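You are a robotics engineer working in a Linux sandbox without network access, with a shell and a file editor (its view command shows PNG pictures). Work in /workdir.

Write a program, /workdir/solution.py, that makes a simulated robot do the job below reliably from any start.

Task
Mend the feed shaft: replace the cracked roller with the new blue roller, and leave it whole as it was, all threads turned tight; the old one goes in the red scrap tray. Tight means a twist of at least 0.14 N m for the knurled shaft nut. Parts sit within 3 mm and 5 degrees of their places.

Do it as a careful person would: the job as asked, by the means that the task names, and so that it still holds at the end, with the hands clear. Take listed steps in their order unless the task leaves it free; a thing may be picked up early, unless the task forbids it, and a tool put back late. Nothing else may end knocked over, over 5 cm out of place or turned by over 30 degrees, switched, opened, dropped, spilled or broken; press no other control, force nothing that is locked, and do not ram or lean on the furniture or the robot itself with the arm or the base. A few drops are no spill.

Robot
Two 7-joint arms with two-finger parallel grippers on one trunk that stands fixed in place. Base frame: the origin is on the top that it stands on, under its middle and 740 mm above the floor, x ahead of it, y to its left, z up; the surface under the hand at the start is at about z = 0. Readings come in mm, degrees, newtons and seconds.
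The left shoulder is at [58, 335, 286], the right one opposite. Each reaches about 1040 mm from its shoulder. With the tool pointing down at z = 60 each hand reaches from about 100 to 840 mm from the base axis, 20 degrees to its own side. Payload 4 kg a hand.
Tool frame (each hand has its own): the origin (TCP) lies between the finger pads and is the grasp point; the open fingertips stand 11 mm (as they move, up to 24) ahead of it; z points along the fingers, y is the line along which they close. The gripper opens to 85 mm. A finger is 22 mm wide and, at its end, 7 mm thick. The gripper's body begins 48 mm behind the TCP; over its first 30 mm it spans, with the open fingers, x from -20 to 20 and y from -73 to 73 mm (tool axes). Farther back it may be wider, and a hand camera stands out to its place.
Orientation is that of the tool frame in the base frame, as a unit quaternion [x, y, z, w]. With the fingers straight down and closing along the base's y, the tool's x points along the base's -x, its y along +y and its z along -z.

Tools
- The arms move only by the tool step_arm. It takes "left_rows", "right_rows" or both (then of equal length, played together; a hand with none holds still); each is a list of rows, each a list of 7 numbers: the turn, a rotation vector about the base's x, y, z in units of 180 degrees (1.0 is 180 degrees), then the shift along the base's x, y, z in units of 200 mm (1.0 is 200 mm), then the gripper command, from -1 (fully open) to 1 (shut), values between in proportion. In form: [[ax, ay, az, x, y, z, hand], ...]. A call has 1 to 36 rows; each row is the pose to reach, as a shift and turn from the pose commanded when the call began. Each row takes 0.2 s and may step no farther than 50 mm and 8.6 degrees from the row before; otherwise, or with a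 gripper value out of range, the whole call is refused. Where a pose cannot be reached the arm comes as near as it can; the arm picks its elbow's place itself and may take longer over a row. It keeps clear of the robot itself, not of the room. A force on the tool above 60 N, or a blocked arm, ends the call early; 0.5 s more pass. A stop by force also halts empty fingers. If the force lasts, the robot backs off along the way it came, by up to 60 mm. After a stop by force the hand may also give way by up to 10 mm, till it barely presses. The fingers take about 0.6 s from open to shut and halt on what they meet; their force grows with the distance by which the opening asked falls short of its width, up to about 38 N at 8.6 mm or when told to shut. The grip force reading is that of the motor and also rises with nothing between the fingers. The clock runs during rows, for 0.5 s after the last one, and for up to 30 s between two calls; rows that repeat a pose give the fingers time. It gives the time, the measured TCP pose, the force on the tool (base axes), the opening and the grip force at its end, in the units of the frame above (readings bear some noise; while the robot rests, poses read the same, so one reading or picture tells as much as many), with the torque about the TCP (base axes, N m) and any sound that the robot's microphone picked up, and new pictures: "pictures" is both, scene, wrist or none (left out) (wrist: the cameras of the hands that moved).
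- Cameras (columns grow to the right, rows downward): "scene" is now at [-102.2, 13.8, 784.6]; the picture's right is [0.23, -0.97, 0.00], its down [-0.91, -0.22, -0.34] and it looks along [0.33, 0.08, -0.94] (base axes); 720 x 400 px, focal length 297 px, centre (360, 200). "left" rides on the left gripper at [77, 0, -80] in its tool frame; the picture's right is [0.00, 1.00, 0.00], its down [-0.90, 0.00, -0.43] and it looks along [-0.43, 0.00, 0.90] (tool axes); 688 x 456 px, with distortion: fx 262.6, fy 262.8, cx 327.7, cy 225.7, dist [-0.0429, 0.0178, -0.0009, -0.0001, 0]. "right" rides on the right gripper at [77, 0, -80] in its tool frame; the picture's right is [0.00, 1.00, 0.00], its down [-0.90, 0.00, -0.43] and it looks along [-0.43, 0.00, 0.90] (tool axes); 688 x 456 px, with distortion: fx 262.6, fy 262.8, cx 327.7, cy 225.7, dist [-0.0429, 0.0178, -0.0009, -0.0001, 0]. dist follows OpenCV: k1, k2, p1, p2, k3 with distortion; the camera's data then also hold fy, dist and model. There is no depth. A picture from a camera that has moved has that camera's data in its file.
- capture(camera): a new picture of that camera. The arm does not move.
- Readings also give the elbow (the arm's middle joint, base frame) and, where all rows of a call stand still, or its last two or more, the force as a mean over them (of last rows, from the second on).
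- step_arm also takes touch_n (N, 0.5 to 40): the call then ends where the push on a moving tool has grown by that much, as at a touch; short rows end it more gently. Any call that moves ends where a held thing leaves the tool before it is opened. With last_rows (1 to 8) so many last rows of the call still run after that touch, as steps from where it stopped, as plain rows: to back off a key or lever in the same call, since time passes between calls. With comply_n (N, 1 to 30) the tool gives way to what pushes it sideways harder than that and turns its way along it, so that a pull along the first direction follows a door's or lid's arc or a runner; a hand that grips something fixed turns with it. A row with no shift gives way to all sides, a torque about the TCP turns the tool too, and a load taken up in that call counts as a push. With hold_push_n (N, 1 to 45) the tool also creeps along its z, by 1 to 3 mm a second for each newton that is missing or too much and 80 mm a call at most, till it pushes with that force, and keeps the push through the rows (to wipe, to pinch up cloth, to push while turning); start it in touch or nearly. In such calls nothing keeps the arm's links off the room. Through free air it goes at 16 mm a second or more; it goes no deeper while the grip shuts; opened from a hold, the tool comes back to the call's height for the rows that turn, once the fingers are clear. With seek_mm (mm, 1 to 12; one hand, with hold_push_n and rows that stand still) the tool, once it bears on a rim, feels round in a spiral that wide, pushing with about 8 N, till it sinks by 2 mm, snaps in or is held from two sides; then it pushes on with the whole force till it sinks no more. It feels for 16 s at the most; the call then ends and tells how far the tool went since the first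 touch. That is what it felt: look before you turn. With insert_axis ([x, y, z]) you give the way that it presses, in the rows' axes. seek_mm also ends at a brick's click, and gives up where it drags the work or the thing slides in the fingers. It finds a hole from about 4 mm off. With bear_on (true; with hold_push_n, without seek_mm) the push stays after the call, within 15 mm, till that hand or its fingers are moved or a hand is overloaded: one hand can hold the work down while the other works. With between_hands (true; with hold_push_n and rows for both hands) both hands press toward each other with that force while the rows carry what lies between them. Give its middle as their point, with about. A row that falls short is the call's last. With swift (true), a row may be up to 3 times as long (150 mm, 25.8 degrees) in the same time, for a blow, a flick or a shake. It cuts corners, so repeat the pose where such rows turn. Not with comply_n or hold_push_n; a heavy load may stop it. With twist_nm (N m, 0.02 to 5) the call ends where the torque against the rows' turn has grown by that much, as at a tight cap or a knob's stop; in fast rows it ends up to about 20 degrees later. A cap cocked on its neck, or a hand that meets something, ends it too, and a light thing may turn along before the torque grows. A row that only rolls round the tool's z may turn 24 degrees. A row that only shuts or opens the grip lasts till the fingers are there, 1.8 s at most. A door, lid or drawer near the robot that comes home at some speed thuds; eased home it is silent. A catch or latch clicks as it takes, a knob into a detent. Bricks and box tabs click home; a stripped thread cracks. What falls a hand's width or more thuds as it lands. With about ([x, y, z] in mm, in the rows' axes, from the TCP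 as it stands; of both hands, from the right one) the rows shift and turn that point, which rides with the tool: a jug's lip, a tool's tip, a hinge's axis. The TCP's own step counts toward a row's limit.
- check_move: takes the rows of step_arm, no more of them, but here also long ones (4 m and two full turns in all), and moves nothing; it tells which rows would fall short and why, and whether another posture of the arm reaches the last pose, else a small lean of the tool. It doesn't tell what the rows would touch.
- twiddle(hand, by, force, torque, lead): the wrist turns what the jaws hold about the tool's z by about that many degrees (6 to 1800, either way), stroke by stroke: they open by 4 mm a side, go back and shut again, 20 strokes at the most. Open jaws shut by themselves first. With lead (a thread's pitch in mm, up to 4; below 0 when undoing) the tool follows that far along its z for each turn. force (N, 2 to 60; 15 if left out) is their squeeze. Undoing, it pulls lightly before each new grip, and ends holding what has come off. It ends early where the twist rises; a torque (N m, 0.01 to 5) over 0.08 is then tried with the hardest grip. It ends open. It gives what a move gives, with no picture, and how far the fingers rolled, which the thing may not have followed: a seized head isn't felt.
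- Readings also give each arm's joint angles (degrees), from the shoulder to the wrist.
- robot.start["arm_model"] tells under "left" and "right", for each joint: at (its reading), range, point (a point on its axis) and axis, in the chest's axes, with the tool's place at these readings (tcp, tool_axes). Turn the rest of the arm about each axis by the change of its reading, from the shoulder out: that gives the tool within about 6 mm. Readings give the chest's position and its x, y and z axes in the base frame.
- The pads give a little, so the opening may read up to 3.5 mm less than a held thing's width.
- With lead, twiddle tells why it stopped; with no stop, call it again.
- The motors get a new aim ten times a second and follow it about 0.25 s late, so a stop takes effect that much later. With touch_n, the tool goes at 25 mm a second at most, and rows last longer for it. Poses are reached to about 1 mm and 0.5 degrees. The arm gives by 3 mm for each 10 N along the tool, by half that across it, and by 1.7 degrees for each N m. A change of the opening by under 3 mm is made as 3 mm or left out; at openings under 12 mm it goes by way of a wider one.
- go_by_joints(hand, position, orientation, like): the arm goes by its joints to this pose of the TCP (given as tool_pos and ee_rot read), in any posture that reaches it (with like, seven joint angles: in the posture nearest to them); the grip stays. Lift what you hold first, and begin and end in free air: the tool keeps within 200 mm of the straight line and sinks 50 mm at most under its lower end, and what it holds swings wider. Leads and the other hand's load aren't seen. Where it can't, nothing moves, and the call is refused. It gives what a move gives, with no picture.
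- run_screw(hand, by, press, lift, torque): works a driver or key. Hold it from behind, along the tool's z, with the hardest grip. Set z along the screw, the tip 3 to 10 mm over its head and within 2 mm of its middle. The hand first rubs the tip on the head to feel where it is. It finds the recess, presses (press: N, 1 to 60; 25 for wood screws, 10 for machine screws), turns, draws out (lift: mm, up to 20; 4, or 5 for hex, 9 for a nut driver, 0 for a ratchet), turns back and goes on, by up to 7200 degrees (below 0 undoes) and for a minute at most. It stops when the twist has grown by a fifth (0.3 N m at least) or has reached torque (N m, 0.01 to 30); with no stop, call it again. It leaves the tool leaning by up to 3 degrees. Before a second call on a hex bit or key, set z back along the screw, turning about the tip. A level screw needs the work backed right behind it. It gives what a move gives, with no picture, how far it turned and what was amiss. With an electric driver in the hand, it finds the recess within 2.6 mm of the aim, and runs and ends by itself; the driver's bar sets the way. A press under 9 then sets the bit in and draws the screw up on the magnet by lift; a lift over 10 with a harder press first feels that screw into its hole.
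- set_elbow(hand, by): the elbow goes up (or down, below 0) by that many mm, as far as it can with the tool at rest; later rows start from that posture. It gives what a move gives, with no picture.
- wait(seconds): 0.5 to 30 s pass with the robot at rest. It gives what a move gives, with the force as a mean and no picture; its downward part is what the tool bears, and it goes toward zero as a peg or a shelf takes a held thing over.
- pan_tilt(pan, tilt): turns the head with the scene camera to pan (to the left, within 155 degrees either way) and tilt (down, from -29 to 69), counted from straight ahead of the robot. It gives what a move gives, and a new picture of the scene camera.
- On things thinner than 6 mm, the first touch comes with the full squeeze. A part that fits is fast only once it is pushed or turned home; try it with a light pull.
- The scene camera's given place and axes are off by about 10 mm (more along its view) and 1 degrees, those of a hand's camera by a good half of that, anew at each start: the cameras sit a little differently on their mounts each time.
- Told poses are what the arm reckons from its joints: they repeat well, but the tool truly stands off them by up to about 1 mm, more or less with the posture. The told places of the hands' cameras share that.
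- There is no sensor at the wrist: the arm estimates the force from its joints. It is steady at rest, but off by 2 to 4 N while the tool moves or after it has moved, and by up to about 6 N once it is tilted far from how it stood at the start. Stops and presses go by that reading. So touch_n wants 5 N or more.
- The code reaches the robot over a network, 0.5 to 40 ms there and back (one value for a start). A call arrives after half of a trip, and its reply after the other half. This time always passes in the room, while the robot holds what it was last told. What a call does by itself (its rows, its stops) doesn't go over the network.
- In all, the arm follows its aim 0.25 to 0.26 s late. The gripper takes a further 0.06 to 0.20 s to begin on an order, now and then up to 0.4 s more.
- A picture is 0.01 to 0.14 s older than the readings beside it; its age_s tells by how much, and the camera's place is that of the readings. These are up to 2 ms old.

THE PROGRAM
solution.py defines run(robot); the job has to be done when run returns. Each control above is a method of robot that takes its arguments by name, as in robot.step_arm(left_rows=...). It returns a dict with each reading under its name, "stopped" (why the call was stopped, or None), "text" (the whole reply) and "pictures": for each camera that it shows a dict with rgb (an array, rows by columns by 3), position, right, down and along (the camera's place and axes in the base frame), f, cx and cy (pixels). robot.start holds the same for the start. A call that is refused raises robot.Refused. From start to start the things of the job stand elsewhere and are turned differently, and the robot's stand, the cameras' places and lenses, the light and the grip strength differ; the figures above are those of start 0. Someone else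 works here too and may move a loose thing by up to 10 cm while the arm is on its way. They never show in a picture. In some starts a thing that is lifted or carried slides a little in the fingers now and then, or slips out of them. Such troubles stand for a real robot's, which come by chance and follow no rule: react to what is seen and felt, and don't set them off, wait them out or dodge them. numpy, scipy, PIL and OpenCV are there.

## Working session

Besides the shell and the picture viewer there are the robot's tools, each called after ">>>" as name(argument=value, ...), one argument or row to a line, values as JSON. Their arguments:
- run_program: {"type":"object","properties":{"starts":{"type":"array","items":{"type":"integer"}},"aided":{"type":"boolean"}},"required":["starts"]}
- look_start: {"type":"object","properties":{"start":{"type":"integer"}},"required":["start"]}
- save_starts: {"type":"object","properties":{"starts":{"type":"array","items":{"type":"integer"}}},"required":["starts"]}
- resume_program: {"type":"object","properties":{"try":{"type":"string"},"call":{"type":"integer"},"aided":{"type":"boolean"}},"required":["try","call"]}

Start 0 reads:
t: 0.0
left_tool_pos: [316.8, 441.7, 459.3]
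left_ee_rot: [0.0, 1.0, 0.0, 0.0]
left_wrist_force: [0.3, -0.2, 0.2]
left_moment: [0.01, 0.04, -0.01]
left_grip_width: 85.3
left_finger_force: 0.0
left_joint angles: [-25.5, -3.7, -1.6, 82.2, -0.1, 101.6, -156.1]
left_elbow: [32.9, 323.0, 705.9]
right_tool_pos: [375.0, 17.0, 363.9]
right_ee_rot: [0.0, 1.0, 0.0, -0.001]
right_wrist_force: [-0.1, 0.0, 0.1]
right_moment: [-0.01, -0.02, 0.0]
right_grip_width: 85.3
right_finger_force: 0.0
right_joint angles: [48.0, 21.5, 0.6, 69.2, -0.3, 89.3, 132.7]
right_elbow: [166.9, -219.1, 677.0]
chest position: [0.2, 0.1, 285.8]
chest axes: [[1.0, -0.0001, 0.0], [0.0001, 1.0, 0.0], [0.0, 0.0, 1.0]]
head pan, tilt: [13.4, 70.0]
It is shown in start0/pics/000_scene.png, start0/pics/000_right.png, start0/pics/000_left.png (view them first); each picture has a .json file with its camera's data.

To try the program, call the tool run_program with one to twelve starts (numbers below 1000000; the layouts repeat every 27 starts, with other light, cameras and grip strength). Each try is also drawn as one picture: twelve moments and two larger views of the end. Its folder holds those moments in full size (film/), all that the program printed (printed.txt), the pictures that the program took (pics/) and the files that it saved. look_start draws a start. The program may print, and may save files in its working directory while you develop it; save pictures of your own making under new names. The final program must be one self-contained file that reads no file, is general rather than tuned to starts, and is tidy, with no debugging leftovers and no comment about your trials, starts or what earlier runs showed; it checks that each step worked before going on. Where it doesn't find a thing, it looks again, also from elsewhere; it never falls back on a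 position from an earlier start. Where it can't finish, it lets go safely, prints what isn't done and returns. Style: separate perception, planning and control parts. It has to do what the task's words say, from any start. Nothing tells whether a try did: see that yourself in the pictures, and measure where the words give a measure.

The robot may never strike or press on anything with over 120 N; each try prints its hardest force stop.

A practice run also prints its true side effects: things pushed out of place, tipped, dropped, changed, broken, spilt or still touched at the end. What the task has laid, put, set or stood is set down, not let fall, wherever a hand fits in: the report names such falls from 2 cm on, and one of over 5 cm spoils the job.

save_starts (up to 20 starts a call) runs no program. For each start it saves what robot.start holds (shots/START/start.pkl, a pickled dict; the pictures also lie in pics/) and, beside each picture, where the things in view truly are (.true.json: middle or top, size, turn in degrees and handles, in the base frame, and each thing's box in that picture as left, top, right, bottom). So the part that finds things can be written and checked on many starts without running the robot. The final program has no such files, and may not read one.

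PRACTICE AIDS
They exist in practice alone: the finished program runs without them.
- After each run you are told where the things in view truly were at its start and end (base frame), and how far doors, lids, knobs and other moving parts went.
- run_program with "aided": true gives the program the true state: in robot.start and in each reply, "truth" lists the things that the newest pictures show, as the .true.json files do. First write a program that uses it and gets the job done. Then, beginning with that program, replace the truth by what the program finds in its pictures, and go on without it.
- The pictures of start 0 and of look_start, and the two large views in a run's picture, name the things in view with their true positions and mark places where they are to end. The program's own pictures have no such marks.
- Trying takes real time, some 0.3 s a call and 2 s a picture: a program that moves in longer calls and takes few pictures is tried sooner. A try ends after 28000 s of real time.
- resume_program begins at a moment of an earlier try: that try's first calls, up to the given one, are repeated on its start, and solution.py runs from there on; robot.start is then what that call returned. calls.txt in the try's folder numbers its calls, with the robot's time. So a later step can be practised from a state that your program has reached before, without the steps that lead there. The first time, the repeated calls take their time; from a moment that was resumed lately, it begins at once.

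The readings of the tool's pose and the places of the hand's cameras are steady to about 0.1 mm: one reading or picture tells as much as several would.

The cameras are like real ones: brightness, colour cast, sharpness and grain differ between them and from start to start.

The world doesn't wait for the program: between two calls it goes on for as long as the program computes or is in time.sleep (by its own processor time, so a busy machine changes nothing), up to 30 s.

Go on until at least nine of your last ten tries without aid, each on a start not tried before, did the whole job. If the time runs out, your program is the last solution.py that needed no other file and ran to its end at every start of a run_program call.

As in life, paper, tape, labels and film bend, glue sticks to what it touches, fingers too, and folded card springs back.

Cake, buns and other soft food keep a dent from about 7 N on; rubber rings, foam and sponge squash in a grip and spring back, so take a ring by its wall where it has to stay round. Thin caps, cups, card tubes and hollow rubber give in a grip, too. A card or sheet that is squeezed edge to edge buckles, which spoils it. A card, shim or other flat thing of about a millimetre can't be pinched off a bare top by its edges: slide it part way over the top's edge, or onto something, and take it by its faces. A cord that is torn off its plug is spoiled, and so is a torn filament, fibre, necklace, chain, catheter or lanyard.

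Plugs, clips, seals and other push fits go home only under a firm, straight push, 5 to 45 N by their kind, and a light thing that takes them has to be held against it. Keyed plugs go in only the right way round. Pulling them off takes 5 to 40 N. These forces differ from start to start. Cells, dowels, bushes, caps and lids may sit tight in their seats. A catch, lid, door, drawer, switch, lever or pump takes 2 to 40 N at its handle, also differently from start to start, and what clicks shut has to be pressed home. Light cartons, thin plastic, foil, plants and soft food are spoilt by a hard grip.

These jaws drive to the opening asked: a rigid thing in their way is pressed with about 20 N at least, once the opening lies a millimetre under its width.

```bash
cd /workdir; ls -laR . | head -50; cat start0/pics/*.json
```

```text
.:
total 16
drwxr-xr-x  4 agent agent 4096 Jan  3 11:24 .
drwxr-xr-x 22 root  root  4096 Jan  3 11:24 ..
drwxr-xr-x  2 agent agent 4096 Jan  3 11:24 pics
drwxr-xr-x  3 agent agent 4096 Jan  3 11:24 start0

./pics:
total 8
drwxr-xr-x 2 agent agent 4096 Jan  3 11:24 .
drwxr-xr-x 4 agent agent 4096 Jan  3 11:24 ..

./start0:
total 12
drwxr-xr-x 3 agent agent 4096 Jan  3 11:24 .
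drwxr-xr-x 4 agent agent 4096 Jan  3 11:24 ..
drwxr-xr-x 2 agent agent 4096 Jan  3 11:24 pics

./start0/pics:
total 1248
drwxr-xr-x 2 agent agent   4096 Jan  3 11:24 .
drwxr-xr-x 3 agent agent   4096 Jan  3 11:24 ..
-rw-r--r-- 1 agent agent    272 Jan  1  1970 000_left.json
-rw-r--r-- 1 agent agent 443051 Jan  1  1970 000_left.png
-rw-r--r-- 1 agent agent    271 Jan  1  1970 000_right.json
-rw-r--r-- 1 agent agent 462918 Jan  1  1970 000_right.png
-rw-r--r-- 1 agent agent    195 Jan  1  1970 000_scene.json
-rw-r--r-- 1 agent agent 342308 Jan  1  1970 000_scene.png
{"position": [240.0, 441.0, 539.1], "right": [0.0007, 1.0, 0.0016], "down": [0.9025, -0.0013, 0.4307], "along": [0.4307, 0.0012, -0.9025], "f": 262.6, "cx": 327.7, "cy": 225.7, "fy": 262.8, "dist": [-0.0429, 0.0178, -0.0009, -0.0001, 0], "model": "radial", "age_s": 0.106}{"position": [297.9, 16.6, 444.0], "right": [0.0008, 1.0, 0.0018], "down": [0.9024, -0.0015, 0.4308], "along": [0.4308, 0.0012, -0.9024], "f": 262.6, "cx": 327.7, "cy": 225.7, "fy": 262.8, "dist": [-0.0429, 0.0178, -0.0009, -0.0001, 0], "model": "radial", "age_s": 0.114}{"position": [-102.2, 13.8, 784.6], "right": [0.2311, -0.9729, 0.0], "down": [-0.9141, -0.2171, -0.3424], "along": [0.3331, 0.0791, -0.9396], "f": 297.0, "cx": 360.0, "cy": 200.0, "age_s": 0.087}
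```

View /workdir/start0/pics/000_scene.png

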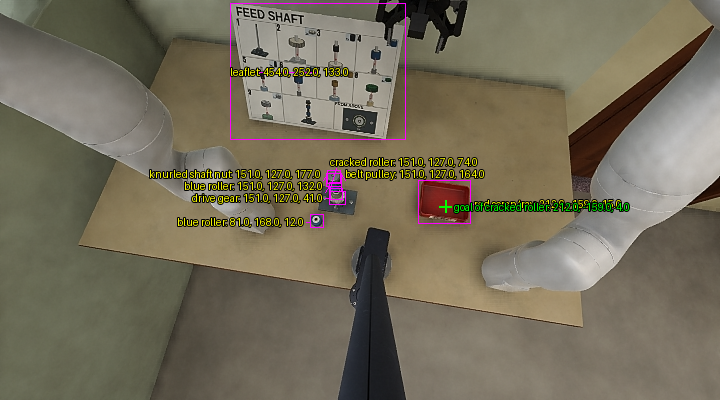

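View /workdir/start0/pics/000_right.png

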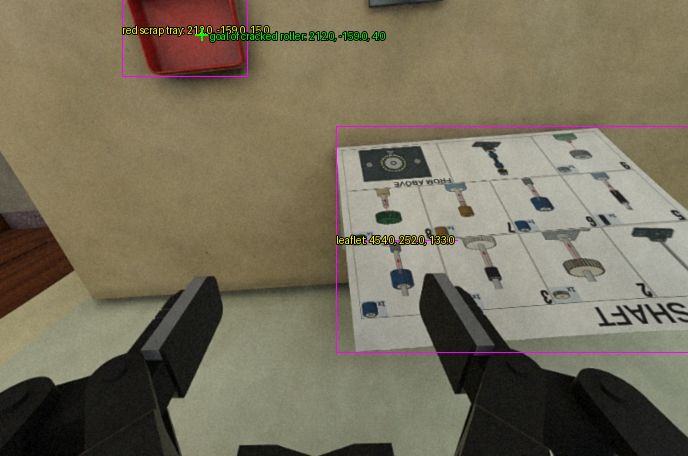

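View /workdir/start0/pics/000_left.png

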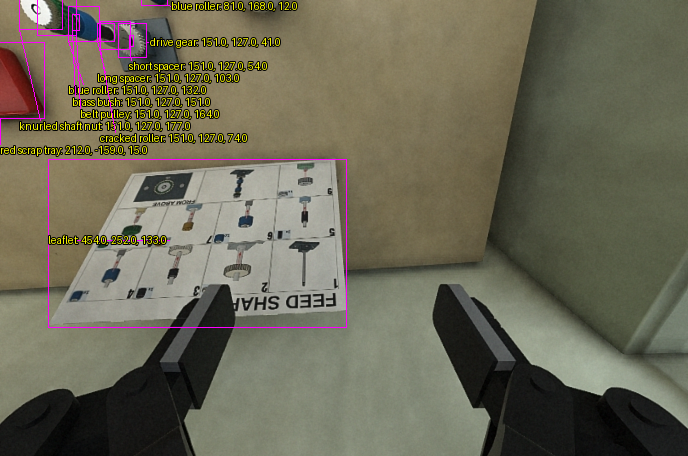

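>>> save_starts(
  starts=[0,1,2,3,4,5,6,7,8,9,10,11,12,13,14,15,16,17,18,19],
)

```text
shots/0: start.pkl, pics/000_scene.true.json, pics/000_right.true.json, pics/000_left.true.json
shots/1: start.pkl, pics/000_scene.true.json, pics/000_right.true.json, pics/000_left.true.json
shots/2: start.pkl, pics/000_scene.true.json, pics/000_right.true.json, pics/000_left.true.json
shots/3: start.pkl, pics/000_scene.true.json, pics/000_right.true.json, pics/000_left.true.json
shots/4: start.pkl, pics/000_scene.true.json, pics/000_right.true.json, pics/000_left.true.json
shots/5: start.pkl, pics/000_scene.true.json, pics/000_right.true.json, pics/000_left.true.json
shots/6: start.pkl, pics/000_scene.true.json, pics/000_right.true.json, pics/000_left.true.json
shots/7: start.pkl, pics/000_scene.true.json, pics/000_right.true.json, pics/000_left.true.json
shots/8: start.pkl, pics/000_scene.true.json, pics/000_right.true.json, pics/000_left.true.json
shots/9: start.pkl, pics/000_scene.true.json, pics/000_right.true.json, pics/000_left.true.json
shots/10: start.pkl, pics/000_scene.true.json, pics/000_right.true.json, pics/000_left.true.json
shots/11: start.pkl, pics/000_scene.true.json, pics/000_right.true.json, pics/000_left.true.json
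shots/12: start.pkl, pics/000_scene.true.json, pics/000_right.true.json, pics/000_left.true.json
shots/13: start.pkl, pics/000_scene.true.json, pics/000_right.true.json, pics/000_left.true.json
shots/14: start.pkl, pics/000_scene.true.json, pics/000_right.true.json, pics/000_left.true.json
shots/15: start.pkl, pics/000_scene.true.json, pics/000_right.true.json, pics/000_left.true.json
shots/16: start.pkl, pics/000_scene.true.json, pics/000_right.true.json, pics/000_left.true.json
shots/17: start.pkl, pics/000_scene.true.json, pics/000_right.true.json, pics/000_left.true.json
shots/18: start.pkl, pics/000_scene.true.json, pics/000_right.true.json, pics/000_left.true.json
shots/19: start.pkl, pics/000_scene.true.json, pics/000_right.true.json, pics/000_left.true.json
```

>>> save_starts(
  starts=[20,21,22,23,24,25,26],
)

```text
shots/20: start.pkl, pics/000_scene.true.json, pics/000_right.true.json, pics/000_left.true.json
shots/21: start.pkl, pics/000_scene.true.json, pics/000_right.true.json, pics/000_left.true.json
shots/22: start.pkl, pics/000_scene.true.json, pics/000_right.true.json, pics/000_left.true.json
shots/23: start.pkl, pics/000_scene.true.json, pics/000_right.true.json, pics/000_left.true.json
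shots/24: start.pkl, pics/000_scene.true.json, pics/000_right.true.json, pics/000_left.true.json
shots/25: start.pkl, pics/000_scene.true.json, pics/000_right.true.json, pics/000_left.true.json
shots/26: start.pkl, pics/000_scene.true.json, pics/000_right.true.json, pics/000_left.true.json
```

```bash
cd /workdir; ls shots/0 shots/0/pics; cat shots/0/pics/000_scene.true.json; echo; cat shots/0/pics/000_left.true.json; echo; python3 -c "
import pickle
d=pickle.load(open('shots/0/start.pkl','rb'))
for k,v in d.items():
    if k!='pictures': print(k, repr(v)[:3000])
for k,v in d['pictures'].items(): print(k,{a:(b if a!='rgb' else b.shape) for a,b in v.items()})
"; nproc; free -g; python3 -c "import cv2,scipy,numpy; print(cv2.__version__,scipy.__version__,numpy.__version__)"; pip list 2>/dev/null
```

```text
shots/0:
pics
start.pkl

shots/0/pics:
000_left.json
000_left.png
000_left.true.json
000_right.json
000_right.png
000_right.true.json
000_scene.json
000_scene.png
000_scene.true.json
{"time_s": 0.0, "things": [{"name": "drive gear", "centre": [151.0, 127.0, 41.0], "size": [42.0, 42.0, 10.0], "yaw": -86.0, "tilt": 0, "foot_top_z": [36.0, 46.0], "box": [329, 191, 345, 204]}, {"name": "short spacer", "centre": [151.0, 127.0, 54.0], "size": [16.0, 16.0, 16.0], "yaw": -86.0, "tilt": 0, "foot_top_z": [46.0, 62.0]}, {"name": "blue roller", "centre": [81.0, 168.0, 12.0], "size": [30.0, 30.0, 24.0], "yaw": -177.0, "tilt": 0, "foot_top_z": [0.0, 24.0], "box": [310, 214, 323, 227]}, {"name": "long spacer", "centre": [151.0, 127.0, 103.0], "size": [16.0, 16.0, 34.0], "yaw": -86.0, "tilt": 0, "foot_top_z": [86.0, 120.0]}, {"name": "blue roller", "centre": [151.0, 127.0, 132.0], "size": [30.0, 30.0, 24.0], "yaw": -86.0, "tilt": 0, "foot_top_z": [120.0, 144.0], "box": [329, 182, 341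, 191]}, {"name": "brass bush", "centre": [151.0, 127.0, 151.0], "size": [18.0, 18.0, 14.0], "yaw": -86.0, "tilt": 0, "foot_top_z": [144.0, 158.0]}, {"name": "belt pulley", "centre": [151.0, 127.0, 164.0], "size": [34.0, 34.0, 12.0], "yaw": -86.0, "tilt": 0, "foot_top_z": [158.0, 170.0], "box": [326, 173, 341, 186]}, {"name": "knurled shaft nut", "centre": [151.0, 127.0, 177.0], "size": [28.0, 28.0, 12.0], "yaw": -86.0, "tilt": 0, "foot_top_z": [171.0, 183.0], "box": [327, 170, 340, 183]}, {"name": "cracked roller", "centre": [151.0, 127.0, 74.0], "size": [30.0, 30.0, 24.0], "yaw": -86.0, "tilt": 0, "foot_top_z": [62.0, 86.0], "box": [330, 188, 342, 199]}, {"name": "feed scrap", "top": [212.0, -159.0, 4.0], "size": [124.0, 94.0], "yaw": -86.0}, {"name": "leaflet", "centre": [454.0, 252.0, 133.0], "size": [420.0, 193.0, 265.0], "yaw": -86.0, "tilt": 0, "foot_top_z": [0.0, 265.0], "box": [230, 3, 405, 139]}, {"name": "red scrap tray", "centre": [212.0, -159.0, 15.0], "size": [130.0, 100.0, 30.0], "yaw": -86.0, "tilt": 0, "foot_top_z": [0.0, 30.0], "box": [418, 180, 470, 223]}]}
{"time_s": 0.0, "things": [{"name": "drive gear", "centre": [151.0, 127.0, 41.0], "size": [42.0, 42.0, 10.0], "yaw": -86.0, "tilt": 0, "foot_top_z": [36.0, 46.0], "box": [118, 23, 146, 57]}, {"name": "short spacer", "centre": [151.0, 127.0, 54.0], "size": [16.0, 16.0, 16.0], "yaw": -86.0, "tilt": 0, "foot_top_z": [46.0, 62.0], "box": [129, 35, 133, 46]}, {"name": "blue roller", "centre": [81.0, 168.0, 12.0], "size": [30.0, 30.0, 24.0], "yaw": -177.0, "tilt": 0, "foot_top_z": [0.0, 24.0], "box": [141, -12, 167, 5]}, {"name": "long spacer", "centre": [151.0, 127.0, 103.0], "size": [16.0, 16.0, 34.0], "yaw": -86.0, "tilt": 0, "foot_top_z": [86.0, 120.0], "box": [97, 23, 114, 41]}, {"name": "blue roller",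 "centre": [151.0, 127.0, 132.0], "size": [30.0, 30.0, 24.0], "yaw": -86.0, "tilt": 0, "foot_top_z": [120.0, 144.0], "box": [68, 6, 99, 41]}, {"name": "brass bush", "centre": [151.0, 127.0, 151.0], "size": [18.0, 18.0, 14.0], "yaw": -86.0, "tilt": 0, "foot_top_z": [144.0, 158.0], "box": [72, 14, 79, 30]}, {"name": "belt pulley", "centre": [151.0, 127.0, 164.0], "size": [34.0, 34.0, 12.0], "yaw": -86.0, "tilt": 0, "foot_top_z": [158.0, 170.0], "box": [37, -8, 76, 35]}, {"name": "knurled shaft nut", "centre": [151.0, 127.0, 177.0], "size": [28.0, 28.0, 12.0], "yaw": -86.0, "tilt": 0, "foot_top_z": [171.0, 183.0], "box": [19, -10, 62, 29]}, {"name": "cracked roller", "centre": [151.0, 127.0, 74.0], "size": [30.0, 30.0, 24.0], "yaw": -86.0, "tilt": 0, "foot_top_z": [62.0, 86.0], "box": [100, 21, 130, 49]}, {"name": "feed scrap", "top": [212.0, -159.0, 4.0], "size": [124.0, 94.0], "yaw": -86.0}, {"name": "leaflet", "centre": [454.0, 252.0, 133.0], "size": [420.0, 193.0, 265.0], "yaw": -86.0, "tilt": 0, "foot_top_z": [0.0, 265.0], "box": [48, 159, 346, 327]}, {"name": "red scrap tray", "centre": [212.0, -159.0, 15.0], "size": [130.0, 100.0, 30.0], "yaw": -86.0, "tilt": 0, "foot_top_z": [0.0, 30.0], "box": [-43, 42, 44, 118]}]}
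stopped None
text 't: 0.0\nleft_tool_pos: [316.8, 441.7, 459.3]\nleft_ee_rot: [0.0, 1.0, 0.0, 0.0]\nleft_wrist_force: [0.3, -0.2, 0.2]\nleft_moment: [0.01, 0.04, -0.01]\nleft_grip_width: 85.3\nleft_finger_force: 0.0\nleft_joint angles: [-25.5, -3.7, -1.6, 82.2, -0.1, 101.6, -156.1]\nleft_elbow: [32.9, 323.0, 705.9]\nright_tool_pos: [375.0, 17.0, 363.9]\nright_ee_rot: [0.0, 1.0, 0.0, -0.001]\nright_wrist_force: [-0.1, 0.0, 0.1]\nright_moment: [-0.01, -0.02, 0.0]\nright_grip_width: 85.3\nright_finger_force: 0.0\nright_joint angles: [48.0, 21.5, 0.6, 69.2, -0.3, 89.3, 132.7]\nright_elbow: [166.9, -219.1, 677.0]\nchest position: [0.2, 0.1, 285.8]\nchest axes: [[1.0, -0.0001, 0.0], [0.0001, 1.0, 0.0], [0.0, 0.0, 1.0]]\nhead pan, tilt: [13.4, 70.0]'
t 0.0
left_tool_pos [316.8, 441.7, 459.3]
left_ee_rot [0.0, 1.0, 0.0, 0.0]
left_wrist_force [0.3, -0.2, 0.2]
left_moment [0.01, 0.04, -0.01]
left_grip_width 85.3
left_finger_force 0.0
left_joint angles [-25.5, -3.7, -1.6, 82.2, -0.1, 101.6, -156.1]
left_elbow [32.9, 323.0, 705.9]
right_tool_pos [375.0, 17.0, 363.9]
right_ee_rot [0.0, 1.0, 0.0, -0.001]
right_wrist_force [-0.1, 0.0, 0.1]
right_moment [-0.01, -0.02, 0.0]
right_grip_width 85.3
right_finger_force 0.0
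right_joint angles [48.0, 21.5, 0.6, 69.2, -0.3, 89.3, 132.7]
right_elbow [166.9, -219.1, 677.0]
chest position [0.2, 0.1, 285.8]
chest axes [[1.0, -0.0001, 0.0], [0.0001, 1.0, 0.0], [0.0, 0.0, 1.0]]
head pan, tilt [13.4, 70.0]
arm_model {'left': {'at': [-25.48, -3.73, -1.57, 82.15, -0.09, 101.62, -156.14], 'range': [[-175.0, 175.0], [-126.0, 126.0], [-175.0, 175.0], [2.0, 145.0], [-175.0, 175.0], [-117.0, 117.0], [-175.0, 175.0]], 'point': [[60.0, 330.0, -128.3], [57.7, 334.9, 0.0], [42.6, 334.7, 210.0], [32.8, 323.0, 419.9], [222.1, 399.9, 461.7], [317.0, 441.8, 483.0], [317.0, 441.6, 315.5]], 'axis': [[0.0, 0.0, -1.0], [-0.4302, 0.9027, 0.0], [-0.0588, -0.028, 0.9979], [-0.4054, 0.9141, 0.0018], [0.8957, 0.3968, 0.2007], [-0.4051, 0.9143, 0.0002], [-0.0008, -0.0001, -1.0]], 'slides': [False, False, False, False, False, False, False], 'tcp': [316.9, 441.6, 173.5], 'tool_axes': [[-1.0, -0.0008, 0.0008], [-0.0008, 1.0, -0.0001], [-0.0008, -0.0001, -1.0]]}, 'right': {'at': [47.95, 21.51, 0.62, 69.22, -0.29, 89.29, 132.68], 'range': [[-175.0, 175.0], [-126.0, 126.0], [-175.0, 175.0], [2.0, 145.0], [-175.0, 175.0], [-117.0, 117.0], [-175.0, 175.0]], 'point': [[60.0, -330.0, -128.3], [64.0, -333.6, 0.0], [120.4, -280.6, 195.8], [167.4, -219.0, 391.5], [303.8, -61.3, 388.8], [375.4, 16.7, 387.4], [375.1, 16.9, 220.0]], 'axis': [[0.0, 0.0, 1.0], [-0.7426, 0.6698, 0.0], [-0.2456, -0.2723, -0.9304], [-0.7358, 0.6772, -0.004], [-0.6772, -0.7357, 0.0127], [-0.7358, 0.6772, 0.0011], [0.001, -0.0005, 1.0]], 'slides': [False, False, False, False, False, False, False], 'tcp': [375.0, 17.0, 77.9], 'tool_axes': [[-1.0, -0.0009, 0.001], [-0.0009, 1.0, 0.0005], [-0.001, 0.0005, -1.0]]}}
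scene {'position': array([-102.2,   13.8,  784.6]), 'right': array([ 0.2311, -0.9729,  0.    ]), 'down': array([-0.9141, -0.2171, -0.3424]), 'along': array([ 0.3331,  0.0791, -0.9396]), 'f': 297.0, 'cx': 360.0, 'cy': 200.0, 'age_s': 0.087, 'rgb': (400, 720, 3)}
right {'position': array([297.9,  16.6, 444. ]), 'right': array([8.0e-04, 1.0e+00, 1.8e-03]), 'down': array([ 0.9024, -0.0015,  0.4308]), 'along': array([ 0.4308,  0.0012, -0.9024]), 'f': 262.6, 'cx': 327.7, 'cy': 225.7, 'fy': 262.8, 'dist': array([-0.0429,  0.0178, -0.0009, -0.0001,  0.    ]), 'model': 'radial', 'age_s': 0.114, 'rgb': (456, 688, 3)}
left {'position': array([240. , 441. , 539.1]), 'right': array([7.0e-04, 1.0e+00, 1.6e-03]), 'down': array([ 0.9025, -0.0013,  0.4307]), 'along': array([ 0.4307,  0.0012, -0.9025]), 'f': 262.6, 'cx': 327.7, 'cy': 225.7, 'fy': 262.8, 'dist': array([-0.0429,  0.0178, -0.0009, -0.0001,  0.    ]), 'model': 'radial', 'age_s': 0.106, 'rgb': (456, 688, 3)}
2
               total        used        free      shared  buff/cache   available
Mem:               3           0           3           0           0           3
Swap:              0           0           0
4.12.0 1.16.1 2.3.5
```

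```bash
cd /workdir; cat > summ.py <<'E'
import json,pickle
for s in range(27):
    d=pickle.load(open(f'shots/{s}/start.pkl','rb'))
    th={}
    for c in ['scene','left','right']:
        for t in json.load(open(f'shots/{s}/pics/000_{c}.true.json'))['things']:
            th[(t['name'],tuple(t.get('centre',t.get('top'))))]=t
    L=list(th.values())
    nut=[t for t in L if 'nut' in t['name']]
    print('==',s,'L',d['left_tool_pos'],'R',d['right_tool_pos'],d['head pan, tilt'], d['pictures']['scene']['position'],d['pictures']['scene']['f'], d['pictures']['left']['f'])
    n=nut[0]['centre'] if nut else None
    st=sorted([t for t in L if 'centre' in t and n and abs(t['centre'][0]-n[0])<4 and abs(t['centre'][1]-n[1])<4],key=lambda t:t['centre'][2])
    print('  stack',n,st[0]['yaw'] if st else None,[(t['name'],t['size'][0],t['foot_top_z']) for t in st])
    print('  other',[(t['name'],t['centre'],t['size'],t['yaw']) for t in L if t not in st and 'centre' in t])
E
python3 summ.py
```

```text
== 0 L [316.8, 441.7, 459.3] R [375.0, 17.0, 363.9] [13.4, 70.0] [-102.2   13.8  784.6] 297.0 262.6
  stack [151.0, 127.0, 177.0] -86.0 [('drive gear', 42.0, [36.0, 46.0]), ('short spacer', 16.0, [46.0, 62.0]), ('cracked roller', 30.0, [62.0, 86.0]), ('long spacer', 16.0, [86.0, 120.0]), ('blue roller', 30.0, [120.0, 144.0]), ('brass bush', 18.0, [144.0, 158.0]), ('belt pulley', 34.0, [158.0, 170.0]), ('knurled shaft nut', 28.0, [171.0, 183.0])]
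  other [('blue roller', [81.0, 168.0, 12.0], [30.0, 30.0, 24.0], -177.0), ('leaflet', [454.0, 252.0, 133.0], [420.0, 193.0, 265.0], -86.0), ('red scrap tray', [212.0, -159.0, 15.0], [130.0, 100.0, 30.0], -86.0)]
== 1 L [373.6, 504.3, 416.4] R [373.3, 51.9, 388.0] [27.4, 68.8] [-105.5   28.2  785.9] 301.8 262.6
  stack [170.0, 186.0, 177.0] -95.0 [('drive gear', 42.0, [36.0, 46.0]), ('short spacer', 16.0, [46.0, 62.0]), ('cracked roller', 30.0, [62.0, 86.0]), ('long spacer', 16.0, [86.0, 120.0]), ('blue roller', 30.0, [120.0, 144.0]), ('belt pulley', 34.0, [158.0, 170.0]), ('knurled shaft nut', 28.0, [171.0, 183.0])]
  other [('blue roller', [261.0, 76.0, 12.0], [30.0, 30.0, 24.0], -146.0), ('leaflet', [445.0, 72.0, 133.0], [420.0, 193.0, 265.0], -81.0)]
== 2 L [411.2, 473.4, 391.7] R [376.5, -12.9, 371.1] [-12.0, 68.8] [-100.   -12.8  785.9] 291.3 262.6
  stack [181.0, 114.0, 177.0] -95.0 [('drive gear', 42.0, [36.0, 46.0]), ('cracked roller', 30.0, [62.0, 86.0]), ('long spacer', 16.0, [86.0, 120.0]), ('blue roller', 30.0, [120.0, 144.0]), ('belt pulley', 34.0, [158.0, 170.0]), ('knurled shaft nut', 28.0, [171.0, 183.0])]
  other [('blue roller', [81.0, 73.0, 12.0], [30.0, 30.0, 24.0], 90.0), ('leaflet', [489.0, 90.0, 133.0], [420.0, 193.0, 265.0], -103.0), ('red scrap tray', [183.0, -53.0, 15.0], [130.0, 100.0, 30.0], 117.0)]
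== 3 L [382.7, 385.6, 450.0] R [375.0, -32.7, 393.9] [30.2, 61.1] [-97.3  36.5 794.9] 272.3 262.6
  stack [142.0, 143.0, 177.0] -84.0 [('drive gear', 42.0, [36.0, 46.0]), ('cracked roller', 30.0, [62.0, 86.0]), ('blue roller', 30.0, [120.0, 144.0]), ('belt pulley', 34.0, [158.0, 170.0]), ('knurled shaft nut', 28.0, [171.0, 183.0])]
  other [('blue roller', [208.0, 34.0, 12.0], [30.0, 30.0, 24.0], -153.0), ('leaflet', [444.0, 275.0, 133.0], [420.0, 193.0, 265.0], -74.0), ('red scrap tray', [213.0, -141.0, 15.0], [130.0, 100.0, 30.0], -84.0)]
== 4 L [323.0, 481.1, 424.6] R [370.0, 68.2, 414.2] [8.6, 68.1] [-98.2   9.2 786.6] 286.9 262.6
  stack [159.0, 143.0, 177.0] -85.0 [('drive gear', 42.0, [36.0, 46.0]), ('short spacer', 16.0, [46.0, 62.0]), ('cracked roller', 30.0, [62.0, 86.0]), ('long spacer', 16.0, [86.0, 120.0]), ('blue roller', 30.0, [120.0, 144.0]), ('brass bush', 18.0, [144.0, 158.0]), ('belt pulley', 34.0, [158.0, 170.0]), ('knurled shaft nut', 28.0, [171.0, 183.0])]
  other [('blue roller', [170.0, 232.0, 12.0], [30.0, 30.0, 24.0], 154.0), ('leaflet', [505.0, 61.0, 133.0], [420.0, 193.0, 265.0], -85.0)]
== 5 L [339.7, 160.7, 452.4] R [356.0, -121.2, 408.9] [-25.4, 68.8] [-104.5  -26.4  785.9] 265.7 262.6
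  stack [141.0, 55.0, 177.0] -94.0 [('drive gear', 42.0, [36.0, 46.0]), ('cracked roller', 30.0, [62.0, 86.0]), ('long spacer', 16.0, [86.0, 120.0]), ('blue roller', 30.0, [120.0, 144.0]), ('belt pulley', 34.0, [158.0, 170.0]), ('knurled shaft nut', 28.0, [171.0, 183.0])]
  other [('blue roller', [200.0, 20.0, 12.0], [30.0, 30.0, 24.0], -103.0), ('leaflet', [436.0, 16.0, 133.0], [420.0, 193.0, 265.0], -89.0)]
== 6 L [351.7, 132.6, 388.4] R [347.2, -143.8, 458.7] [-24.1, 62.6] [-95.6 -28.8 793. ] 276.6 262.6
  stack [118.0, 84.0, 177.0] -86.0 [('drive gear', 42.0, [36.0, 46.0]), ('cracked roller', 30.0, [62.0, 86.0]), ('blue roller', 30.0, [120.0, 144.0]), ('belt pulley', 34.0, [158.0, 170.0]), ('knurled shaft nut', 28.0, [171.0, 183.0])]
  other [('blue roller', [172.0, -26.0, 12.0], [30.0, 30.0, 24.0], 27.0), ('leaflet', [427.0, 78.0, 133.0], [420.0, 193.0, 265.0], -93.0)]
== 7 L [362.4, 532.0, 367.5] R [376.2, 2.1, 341.5] [14.6, 69.1] [-101.1   15.4  785.6] 289.4 262.6
  stack [143.0, 171.0, 177.0] -89.0 [('drive gear', 42.0, [36.0, 46.0]), ('cracked roller', 30.0, [62.0, 86.0]), ('blue roller', 30.0, [120.0, 144.0]), ('belt pulley', 34.0, [158.0, 170.0]), ('knurled shaft nut', 28.0, [171.0, 183.0])]
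  other [('blue roller', [261.0, 171.0, 12.0], [30.0, 30.0, 24.0], -4.0), ('leaflet', [454.0, 162.0, 133.0], [420.0, 193.0, 265.0], -92.0), ('red scrap tray', [191.0, -117.0, 15.0], [130.0, 100.0, 30.0], -89.0)]
== 8 L [332.5, 429.6, 452.5] R [374.9, 28.6, 341.7] [0.3, 67.1] [-9.610e+01  3.000e-01  7.877e+02] 265.7 262.6
  stack [68.0, 152.0, 177.0] -92.0 [('drive gear', 42.0, [36.0, 46.0]), ('cracked roller', 30.0, [62.0, 86.0]), ('blue roller', 30.0, [120.0, 144.0]), ('belt pulley', 34.0, [158.0, 170.0]), ('knurled shaft nut', 28.0, [171.0, 183.0])]
  other [('blue roller', [105.0, -15.0, 12.0], [30.0, 30.0, 24.0], 24.0), ('leaflet', [359.0, 31.0, 133.0], [420.0, 193.0, 265.0], -110.0)]
== 9 L [283.7, 246.9, 445.2] R [376.6, -1.6, 450.3] [-16.0, 68.3] [-100.3  -17.1  786.4] 280.3 262.6
  stack [145.0, 95.0, 177.0] -90.0 [('drive gear', 42.0, [36.0, 46.0]), ('cracked roller', 30.0, [62.0, 86.0]), ('long spacer', 16.0, [86.0, 120.0]), ('blue roller', 30.0, [120.0, 144.0]), ('belt pulley', 34.0, [158.0, 170.0]), ('knurled shaft nut', 28.0, [171.0, 183.0])]
  other [('blue roller', [196.0, 165.0, 12.0], [30.0, 30.0, 24.0], 51.0), ('leaflet', [466.0, 80.0, 133.0], [420.0, 193.0, 265.0], -98.0)]
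== 10 L [399.0, 483.6, 385.4] R [376.2, -10.3, 341.7] [1.4, 60.5] [-86.6   1.7 795.6] 263.6 262.6
  stack [170.0, 152.0, 177.0] -92.0 [('drive gear', 42.0, [36.0, 46.0]), ('cracked roller', 30.0, [62.0, 86.0]), ('blue roller', 30.0, [120.0, 144.0]), ('belt pulley', 34.0, [158.0, 170.0]), ('knurled shaft nut', 28.0, [171.0, 183.0])]
  other [('blue roller', [116.0, 27.0, 12.0], [30.0, 30.0, 24.0], 159.0), ('leaflet', [486.0, 61.0, 133.0], [420.0, 193.0, 265.0], -101.0), ('red scrap tray', [201.0, -139.0, 15.0], [130.0, 100.0, 30.0], -92.0)]
== 11 L [312.4, 208.9, 408.3] R [366.4, -87.8, 422.0] [3.4, 71.5] [-103.     3.4  783.1] 256.0 262.6
  stack [184.0, 103.0, 177.0] -96.0 [('drive gear', 42.0, [36.0, 46.0]), ('cracked roller', 30.0, [62.0, 86.0]), ('long spacer', 16.0, [86.0, 120.0]), ('blue roller', 30.0, [120.0, 144.0]), ('belt pulley', 34.0, [158.0, 170.0]), ('knurled shaft nut', 28.0, [171.0, 183.0])]
  other [('blue roller', [49.0, -90.0, 12.0], [30.0, 30.0, 24.0], -126.0), ('leaflet', [490.0, -59.0, 133.0], [420.0, 193.0, 265.0], -110.0), ('red scrap tray', [207.0, -55.0, 15.0], [130.0, 100.0, 30.0], -35.0)]
== 12 L [316.3, 203.1, 450.7] R [362.2, -101.3, 385.5] [-4.9, 71.1] [-102.4   -4.9  783.5] 238.7 262.6
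  stack [148.0, 121.0, 177.0] -87.0 [('drive gear', 42.0, [36.0, 46.0]), ('cracked roller', 30.0, [62.0, 86.0]), ('blue roller', 30.0, [120.0, 144.0]), ('belt pulley', 34.0, [158.0, 170.0]), ('knurled shaft nut', 28.0, [171.0, 183.0])]
  other [('blue roller', [36.0, -89.0, 12.0], [30.0, 30.0, 24.0], -78.0), ('leaflet', [430.0, 117.0, 133.0], [420.0, 193.0, 265.0], -78.0), ('red scrap tray', [202.0, -167.0, 15.0], [130.0, 100.0, 30.0], -87.0)]
== 13 L [280.1, 251.4, 454.9] R [375.6, -12.2, 445.6] [-27.0, 61.4] [-95.6 -32.8 794.5] 287.2 262.6
  stack [163.0, 161.0, 177.0] -87.0 [('drive gear', 42.0, [36.0, 46.0]), ('cracked roller', 30.0, [62.0, 86.0]), ('blue roller', 30.0, [120.0, 144.0]), ('belt pulley', 34.0, [158.0, 170.0]), ('knurled shaft nut', 28.0, [171.0, 183.0])]
  other [('blue roller', [184.0, -13.0, 12.0], [30.0, 30.0, 24.0], -123.0), ('leaflet', [421.0, 214.0, 133.0], [420.0, 193.0, 265.0], -88.0)]
== 14 L [428.1, 457.9, 370.7] R [376.0, 14.0, 341.4] [8.2, 66.1] [-95.3   9.4 788.9] 295.5 262.6
  stack [117.0, 214.0, 177.0] -84.0 [('drive gear', 42.0, [36.0, 46.0]), ('cracked roller', 30.0, [62.0, 86.0]), ('blue roller', 30.0, [120.0, 144.0]), ('belt pulley', 34.0, [158.0, 170.0]), ('knurled shaft nut', 28.0, [171.0, 183.0])]
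  other [('blue roller', [25.0, 106.0, 12.0], [30.0, 30.0, 24.0], -76.0), ('leaflet', [386.0, 370.0, 133.0], [420.0, 193.0, 265.0], -85.0), ('red scrap tray', [186.0, -71.0, 15.0], [130.0, 100.0, 30.0], -84.0)]
== 15 L [391.0, 490.2, 379.9] R [376.0, 9.8, 341.9] [9.0, 64.9] [-93.5  10.5 790.2] 302.7 262.6
  stack [194.0, 208.0, 177.0] -97.0 [('drive gear', 42.0, [36.0, 46.0]), ('short spacer', 16.0, [46.0, 62.0]), ('cracked roller', 30.0, [62.0, 86.0]), ('long spacer', 16.0, [86.0, 120.0]), ('blue roller', 30.0, [120.0, 144.0]), ('belt pulley', 34.0, [158.0, 170.0]), ('knurled shaft nut', 28.0, [171.0, 183.0])]
  other [('blue roller', [91.0, -21.0, 12.0], [30.0, 30.0, 24.0], -95.0), ('leaflet', [491.0, 200.0, 133.0], [420.0, 193.0, 265.0], -97.0), ('red scrap tray', [200.0, -85.0, 15.0], [130.0, 100.0, 30.0], -97.0)]
== 16 L [372.4, 396.5, 409.7] R [374.7, 34.2, 341.5] [-18.9, 68.8] [-101.9  -19.9  785.9] 239.5 262.6
  stack [77.0, 162.0, 177.0] -85.0 [('drive gear', 42.0, [36.0, 46.0]), ('cracked roller', 30.0, [62.0, 86.0]), ('blue roller', 30.0, [120.0, 144.0]), ('belt pulley', 34.0, [158.0, 170.0]), ('knurled shaft nut', 28.0, [171.0, 183.0])]
  other [('blue roller', [81.0, 42.0, 12.0], [30.0, 30.0, 24.0], -105.0), ('leaflet', [256.0, 315.0, 133.0], [420.0, 193.0, 265.0], -81.0), ('red scrap tray', [142.0, -123.0, 15.0], [130.0, 100.0, 30.0], -85.0)]
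== 17 L [331.6, 430.6, 422.8] R [375.2, 26.7, 409.9] [36.5, 68.8] [-109.7   37.2  783. ] 265.4 262.6
  stack [116.0, 100.0, 177.0] -90.0 [('drive gear', 42.0, [36.0, 46.0]), ('short spacer', 16.0, [46.0, 62.0]), ('cracked roller', 30.0, [62.0, 86.0]), ('blue roller', 30.0, [120.0, 144.0]), ('belt pulley', 34.0, [158.0, 170.0]), ('knurled shaft nut', 28.0, [171.0, 183.0])]
  other [('blue roller', [218.0, 83.0, 12.0], [30.0, 30.0, 24.0], 21.0), ('leaflet', [369.0, 185.0, 133.0], [420.0, 193.0, 265.0], -89.0)]
== 18 L [452.2, -82.2, 371.2] R [368.7, -442.5, 385.3] [-77.3, 52.4] [-141.6  -81.9  806.8] 244.9 262.6
  stack [173.0, -267.0, 177.0] -46.0 [('drive gear', 42.0, [36.0, 46.0]), ('cracked roller', 30.0, [62.0, 86.0]), ('long spacer', 16.0, [86.0, 120.0]), ('blue roller', 30.0, [120.0, 144.0]), ('belt pulley', 34.0, [158.0, 170.0]), ('knurled shaft nut', 28.0, [171.0, 183.0])]
  other [('blue roller', [211.0, -526.0, 12.0], [30.0, 30.0, 24.0], 150.0), ('leaflet', [359.0, -18.0, 133.0], [420.0, 193.0, 265.0], -31.0), ('red scrap tray', [286.0, -350.0, 15.0], [130.0, 100.0, 30.0], -48.0)]
== 19 L [369.3, -72.3, 402.2] R [308.3, -447.5, 429.6] [-46.2, 61.8] [-110.4  -51.7  794. ] 307.7 262.6
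  stack [116.0, -133.0, 177.0] -48.0 [('drive gear', 42.0, [36.0, 46.0]), ('short spacer', 16.0, [46.0, 62.0]), ('cracked roller', 30.0, [62.0, 86.0]), ('long spacer', 16.0, [86.0, 120.0]), ('blue roller', 30.0, [120.0, 144.0]), ('brass bush', 18.0, [144.0, 158.0]), ('belt pulley', 34.0, [158.0, 170.0]), ('knurled shaft nut', 28.0, [171.0, 183.0])]
  other [('blue roller', [151.0, -244.0, 12.0], [30.0, 30.0, 24.0], -21.0), ('leaflet', [353.0, -50.0, 133.0], [420.0, 193.0, 265.0], -55.0), ('red scrap tray', [247.0, -374.0, 15.0], [130.0, 100.0, 30.0], -63.0)]
== 20 L [344.7, 150.4, 402.1] R [346.0, -146.3, 449.6] [8.1, 71.6] [-103.7    8.   782.9] 291.8 262.6
  stack [155.0, -9.0, 177.0] -92.0 [('drive gear', 42.0, [36.0, 46.0]), ('cracked roller', 30.0, [62.0, 86.0]), ('long spacer', 16.0, [86.0, 120.0]), ('blue roller', 30.0, [120.0, 144.0]), ('belt pulley', 34.0, [158.0, 170.0]), ('knurled shaft nut', 28.0, [171.0, 183.0])]
  other [('blue roller', [146.0, 98.0, 12.0], [30.0, 30.0, 24.0], -141.0), ('leaflet', [451.0, 61.0, 133.0], [420.0, 193.0, 265.0], -86.0)]
== 21 L [354.9, 516.7, 392.8] R [375.7, 19.9, 410.9] [42.9, 62.4] [-108.2   48.2  793.2] 244.2 262.6
  stack [163.0, 216.0, 177.0] -90.0 [('drive gear', 42.0, [36.0, 46.0]), ('short spacer', 16.0, [46.0, 62.0]), ('cracked roller', 30.0, [62.0, 86.0]), ('long spacer', 16.0, [86.0, 120.0]), ('blue roller', 30.0, [120.0, 144.0]), ('belt pulley', 34.0, [158.0, 170.0]), ('knurled shaft nut', 28.0, [171.0, 183.0])]
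  other [('blue roller', [216.0, 86.0, 12.0], [30.0, 30.0, 24.0], -108.0), ('leaflet', [413.0, 165.0, 133.0], [420.0, 193.0, 265.0], -103.0), ('red scrap tray', [202.0, -75.0, 15.0], [130.0, 100.0, 30.0], -90.0)]
== 22 L [403.1, 220.7, 387.4] R [367.8, -77.1, 429.1] [-20.4, 65.8] [-98.3 -23.  789.2] 304.8 262.6
  stack [160.0, 100.0, 177.0] -90.0 [('drive gear', 42.0, [36.0, 46.0]), ('cracked roller', 30.0, [62.0, 86.0]), ('long spacer', 16.0, [86.0, 120.0]), ('blue roller', 30.0, [120.0, 144.0]), ('belt pulley', 34.0, [158.0, 170.0]), ('knurled shaft nut', 28.0, [171.0, 183.0])]
  other [('blue roller', [243.0, 54.0, 12.0], [30.0, 30.0, 24.0], -89.0), ('leaflet', [384.0, 120.0, 133.0], [420.0, 193.0, 265.0], -87.0)]
== 23 L [361.0, 406.5, 433.6] R [375.8, 4.8, 342.0] [13.5, 63.3] [-92.4  16.3 792.2] 294.7 262.6
  stack [129.0, 173.0, 177.0] -95.0 [('drive gear', 42.0, [36.0, 46.0]), ('cracked roller', 30.0, [62.0, 86.0]), ('blue roller', 30.0, [120.0, 144.0]), ('belt pulley', 34.0, [158.0, 170.0]), ('knurled shaft nut', 28.0, [171.0, 183.0])]
  other [('blue roller', [239.0, 171.0, 12.0], [30.0, 30.0, 24.0], 94.0), ('leaflet', [467.0, 62.0, 133.0], [420.0, 193.0, 265.0], -100.0), ('red scrap tray', [121.0, -11.0, 15.0], [130.0, 100.0, 30.0], 74.0)]
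== 24 L [421.1, 464.6, 382.5] R [376.0, -14.2, 382.0] [-36.2, 68.8] [-110.5  -36.3  785.9] 298.3 262.6
  stack [121.0, 96.0, 177.0] -94.0 [('drive gear', 42.0, [36.0, 46.0]), ('cracked roller', 30.0, [62.0, 86.0]), ('blue roller', 30.0, [120.0, 144.0]), ('belt pulley', 34.0, [158.0, 170.0]), ('knurled shaft nut', 28.0, [171.0, 183.0])]
  other [('blue roller', [222.0, 114.0, 12.0], [30.0, 30.0, 24.0], -165.0), ('leaflet', [423.0, 5.0, 133.0], [420.0, 193.0, 265.0], -110.0)]
== 25 L [341.9, 422.3, 422.1] R [374.1, 37.0, 392.7] [9.0, 68.4] [-98.8   9.7 786.4] 257.0 262.6
  stack [173.0, 168.0, 177.0] -91.0 [('drive gear', 42.0, [36.0, 46.0]), ('cracked roller', 30.0, [62.0, 86.0]), ('long spacer', 16.0, [86.0, 120.0]), ('blue roller', 30.0, [120.0, 144.0]), ('brass bush', 18.0, [144.0, 158.0]), ('belt pulley', 34.0, [158.0, 170.0]), ('knurled shaft nut', 28.0, [171.0, 183.0])]
  other [('blue roller', [101.0, 245.0, 12.0], [30.0, 30.0, 24.0], -20.0), ('leaflet', [354.0, 254.0, 133.0], [420.0, 193.0, 265.0], -84.0), ('red scrap tray', [207.0, -123.0, 15.0], [130.0, 100.0, 30.0], -91.0)]
== 26 L [363.6, 100.8, 398.9] R [321.8, -196.1, 438.2] [-2.8, 68.1] [-97.8  -3.  786.6] 295.8 262.6
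  stack [145.0, 72.0, 177.0] -85.0 [('drive gear', 42.0, [36.0, 46.0]), ('short spacer', 16.0, [46.0, 62.0]), ('cracked roller', 30.0, [62.0, 86.0]), ('long spacer', 16.0, [86.0, 120.0]), ('blue roller', 30.0, [120.0, 144.0]), ('brass bush', 18.0, [144.0, 158.0]), ('belt pulley', 34.0, [158.0, 170.0]), ('knurled shaft nut', 28.0, [171.0, 183.0])]
  other [('blue roller', [116.0, -127.0, 12.0], [30.0, 30.0, 24.0], -135.0), ('leaflet', [407.0, 192.0, 133.0], [420.0, 193.0, 265.0], -66.0), ('red scrap tray', [212.0, -213.0, 15.0], [130.0, 100.0, 30.0], -85.0)]
```

```bash
cd /workdir; python3 -c "
import cv2,numpy as np
for k in range(3):
    ims=[cv2.imread(f'shots/{s}/pics/000_scene.png') for s in range(9*k,9*k+9)]
    g=np.vstack([np.hstack(ims[i*3:i*3+3]) for i in range(3)])
    cv2.imwrite(f'pics/grid{k}.png',g)
"
```

```text
(no output)
```

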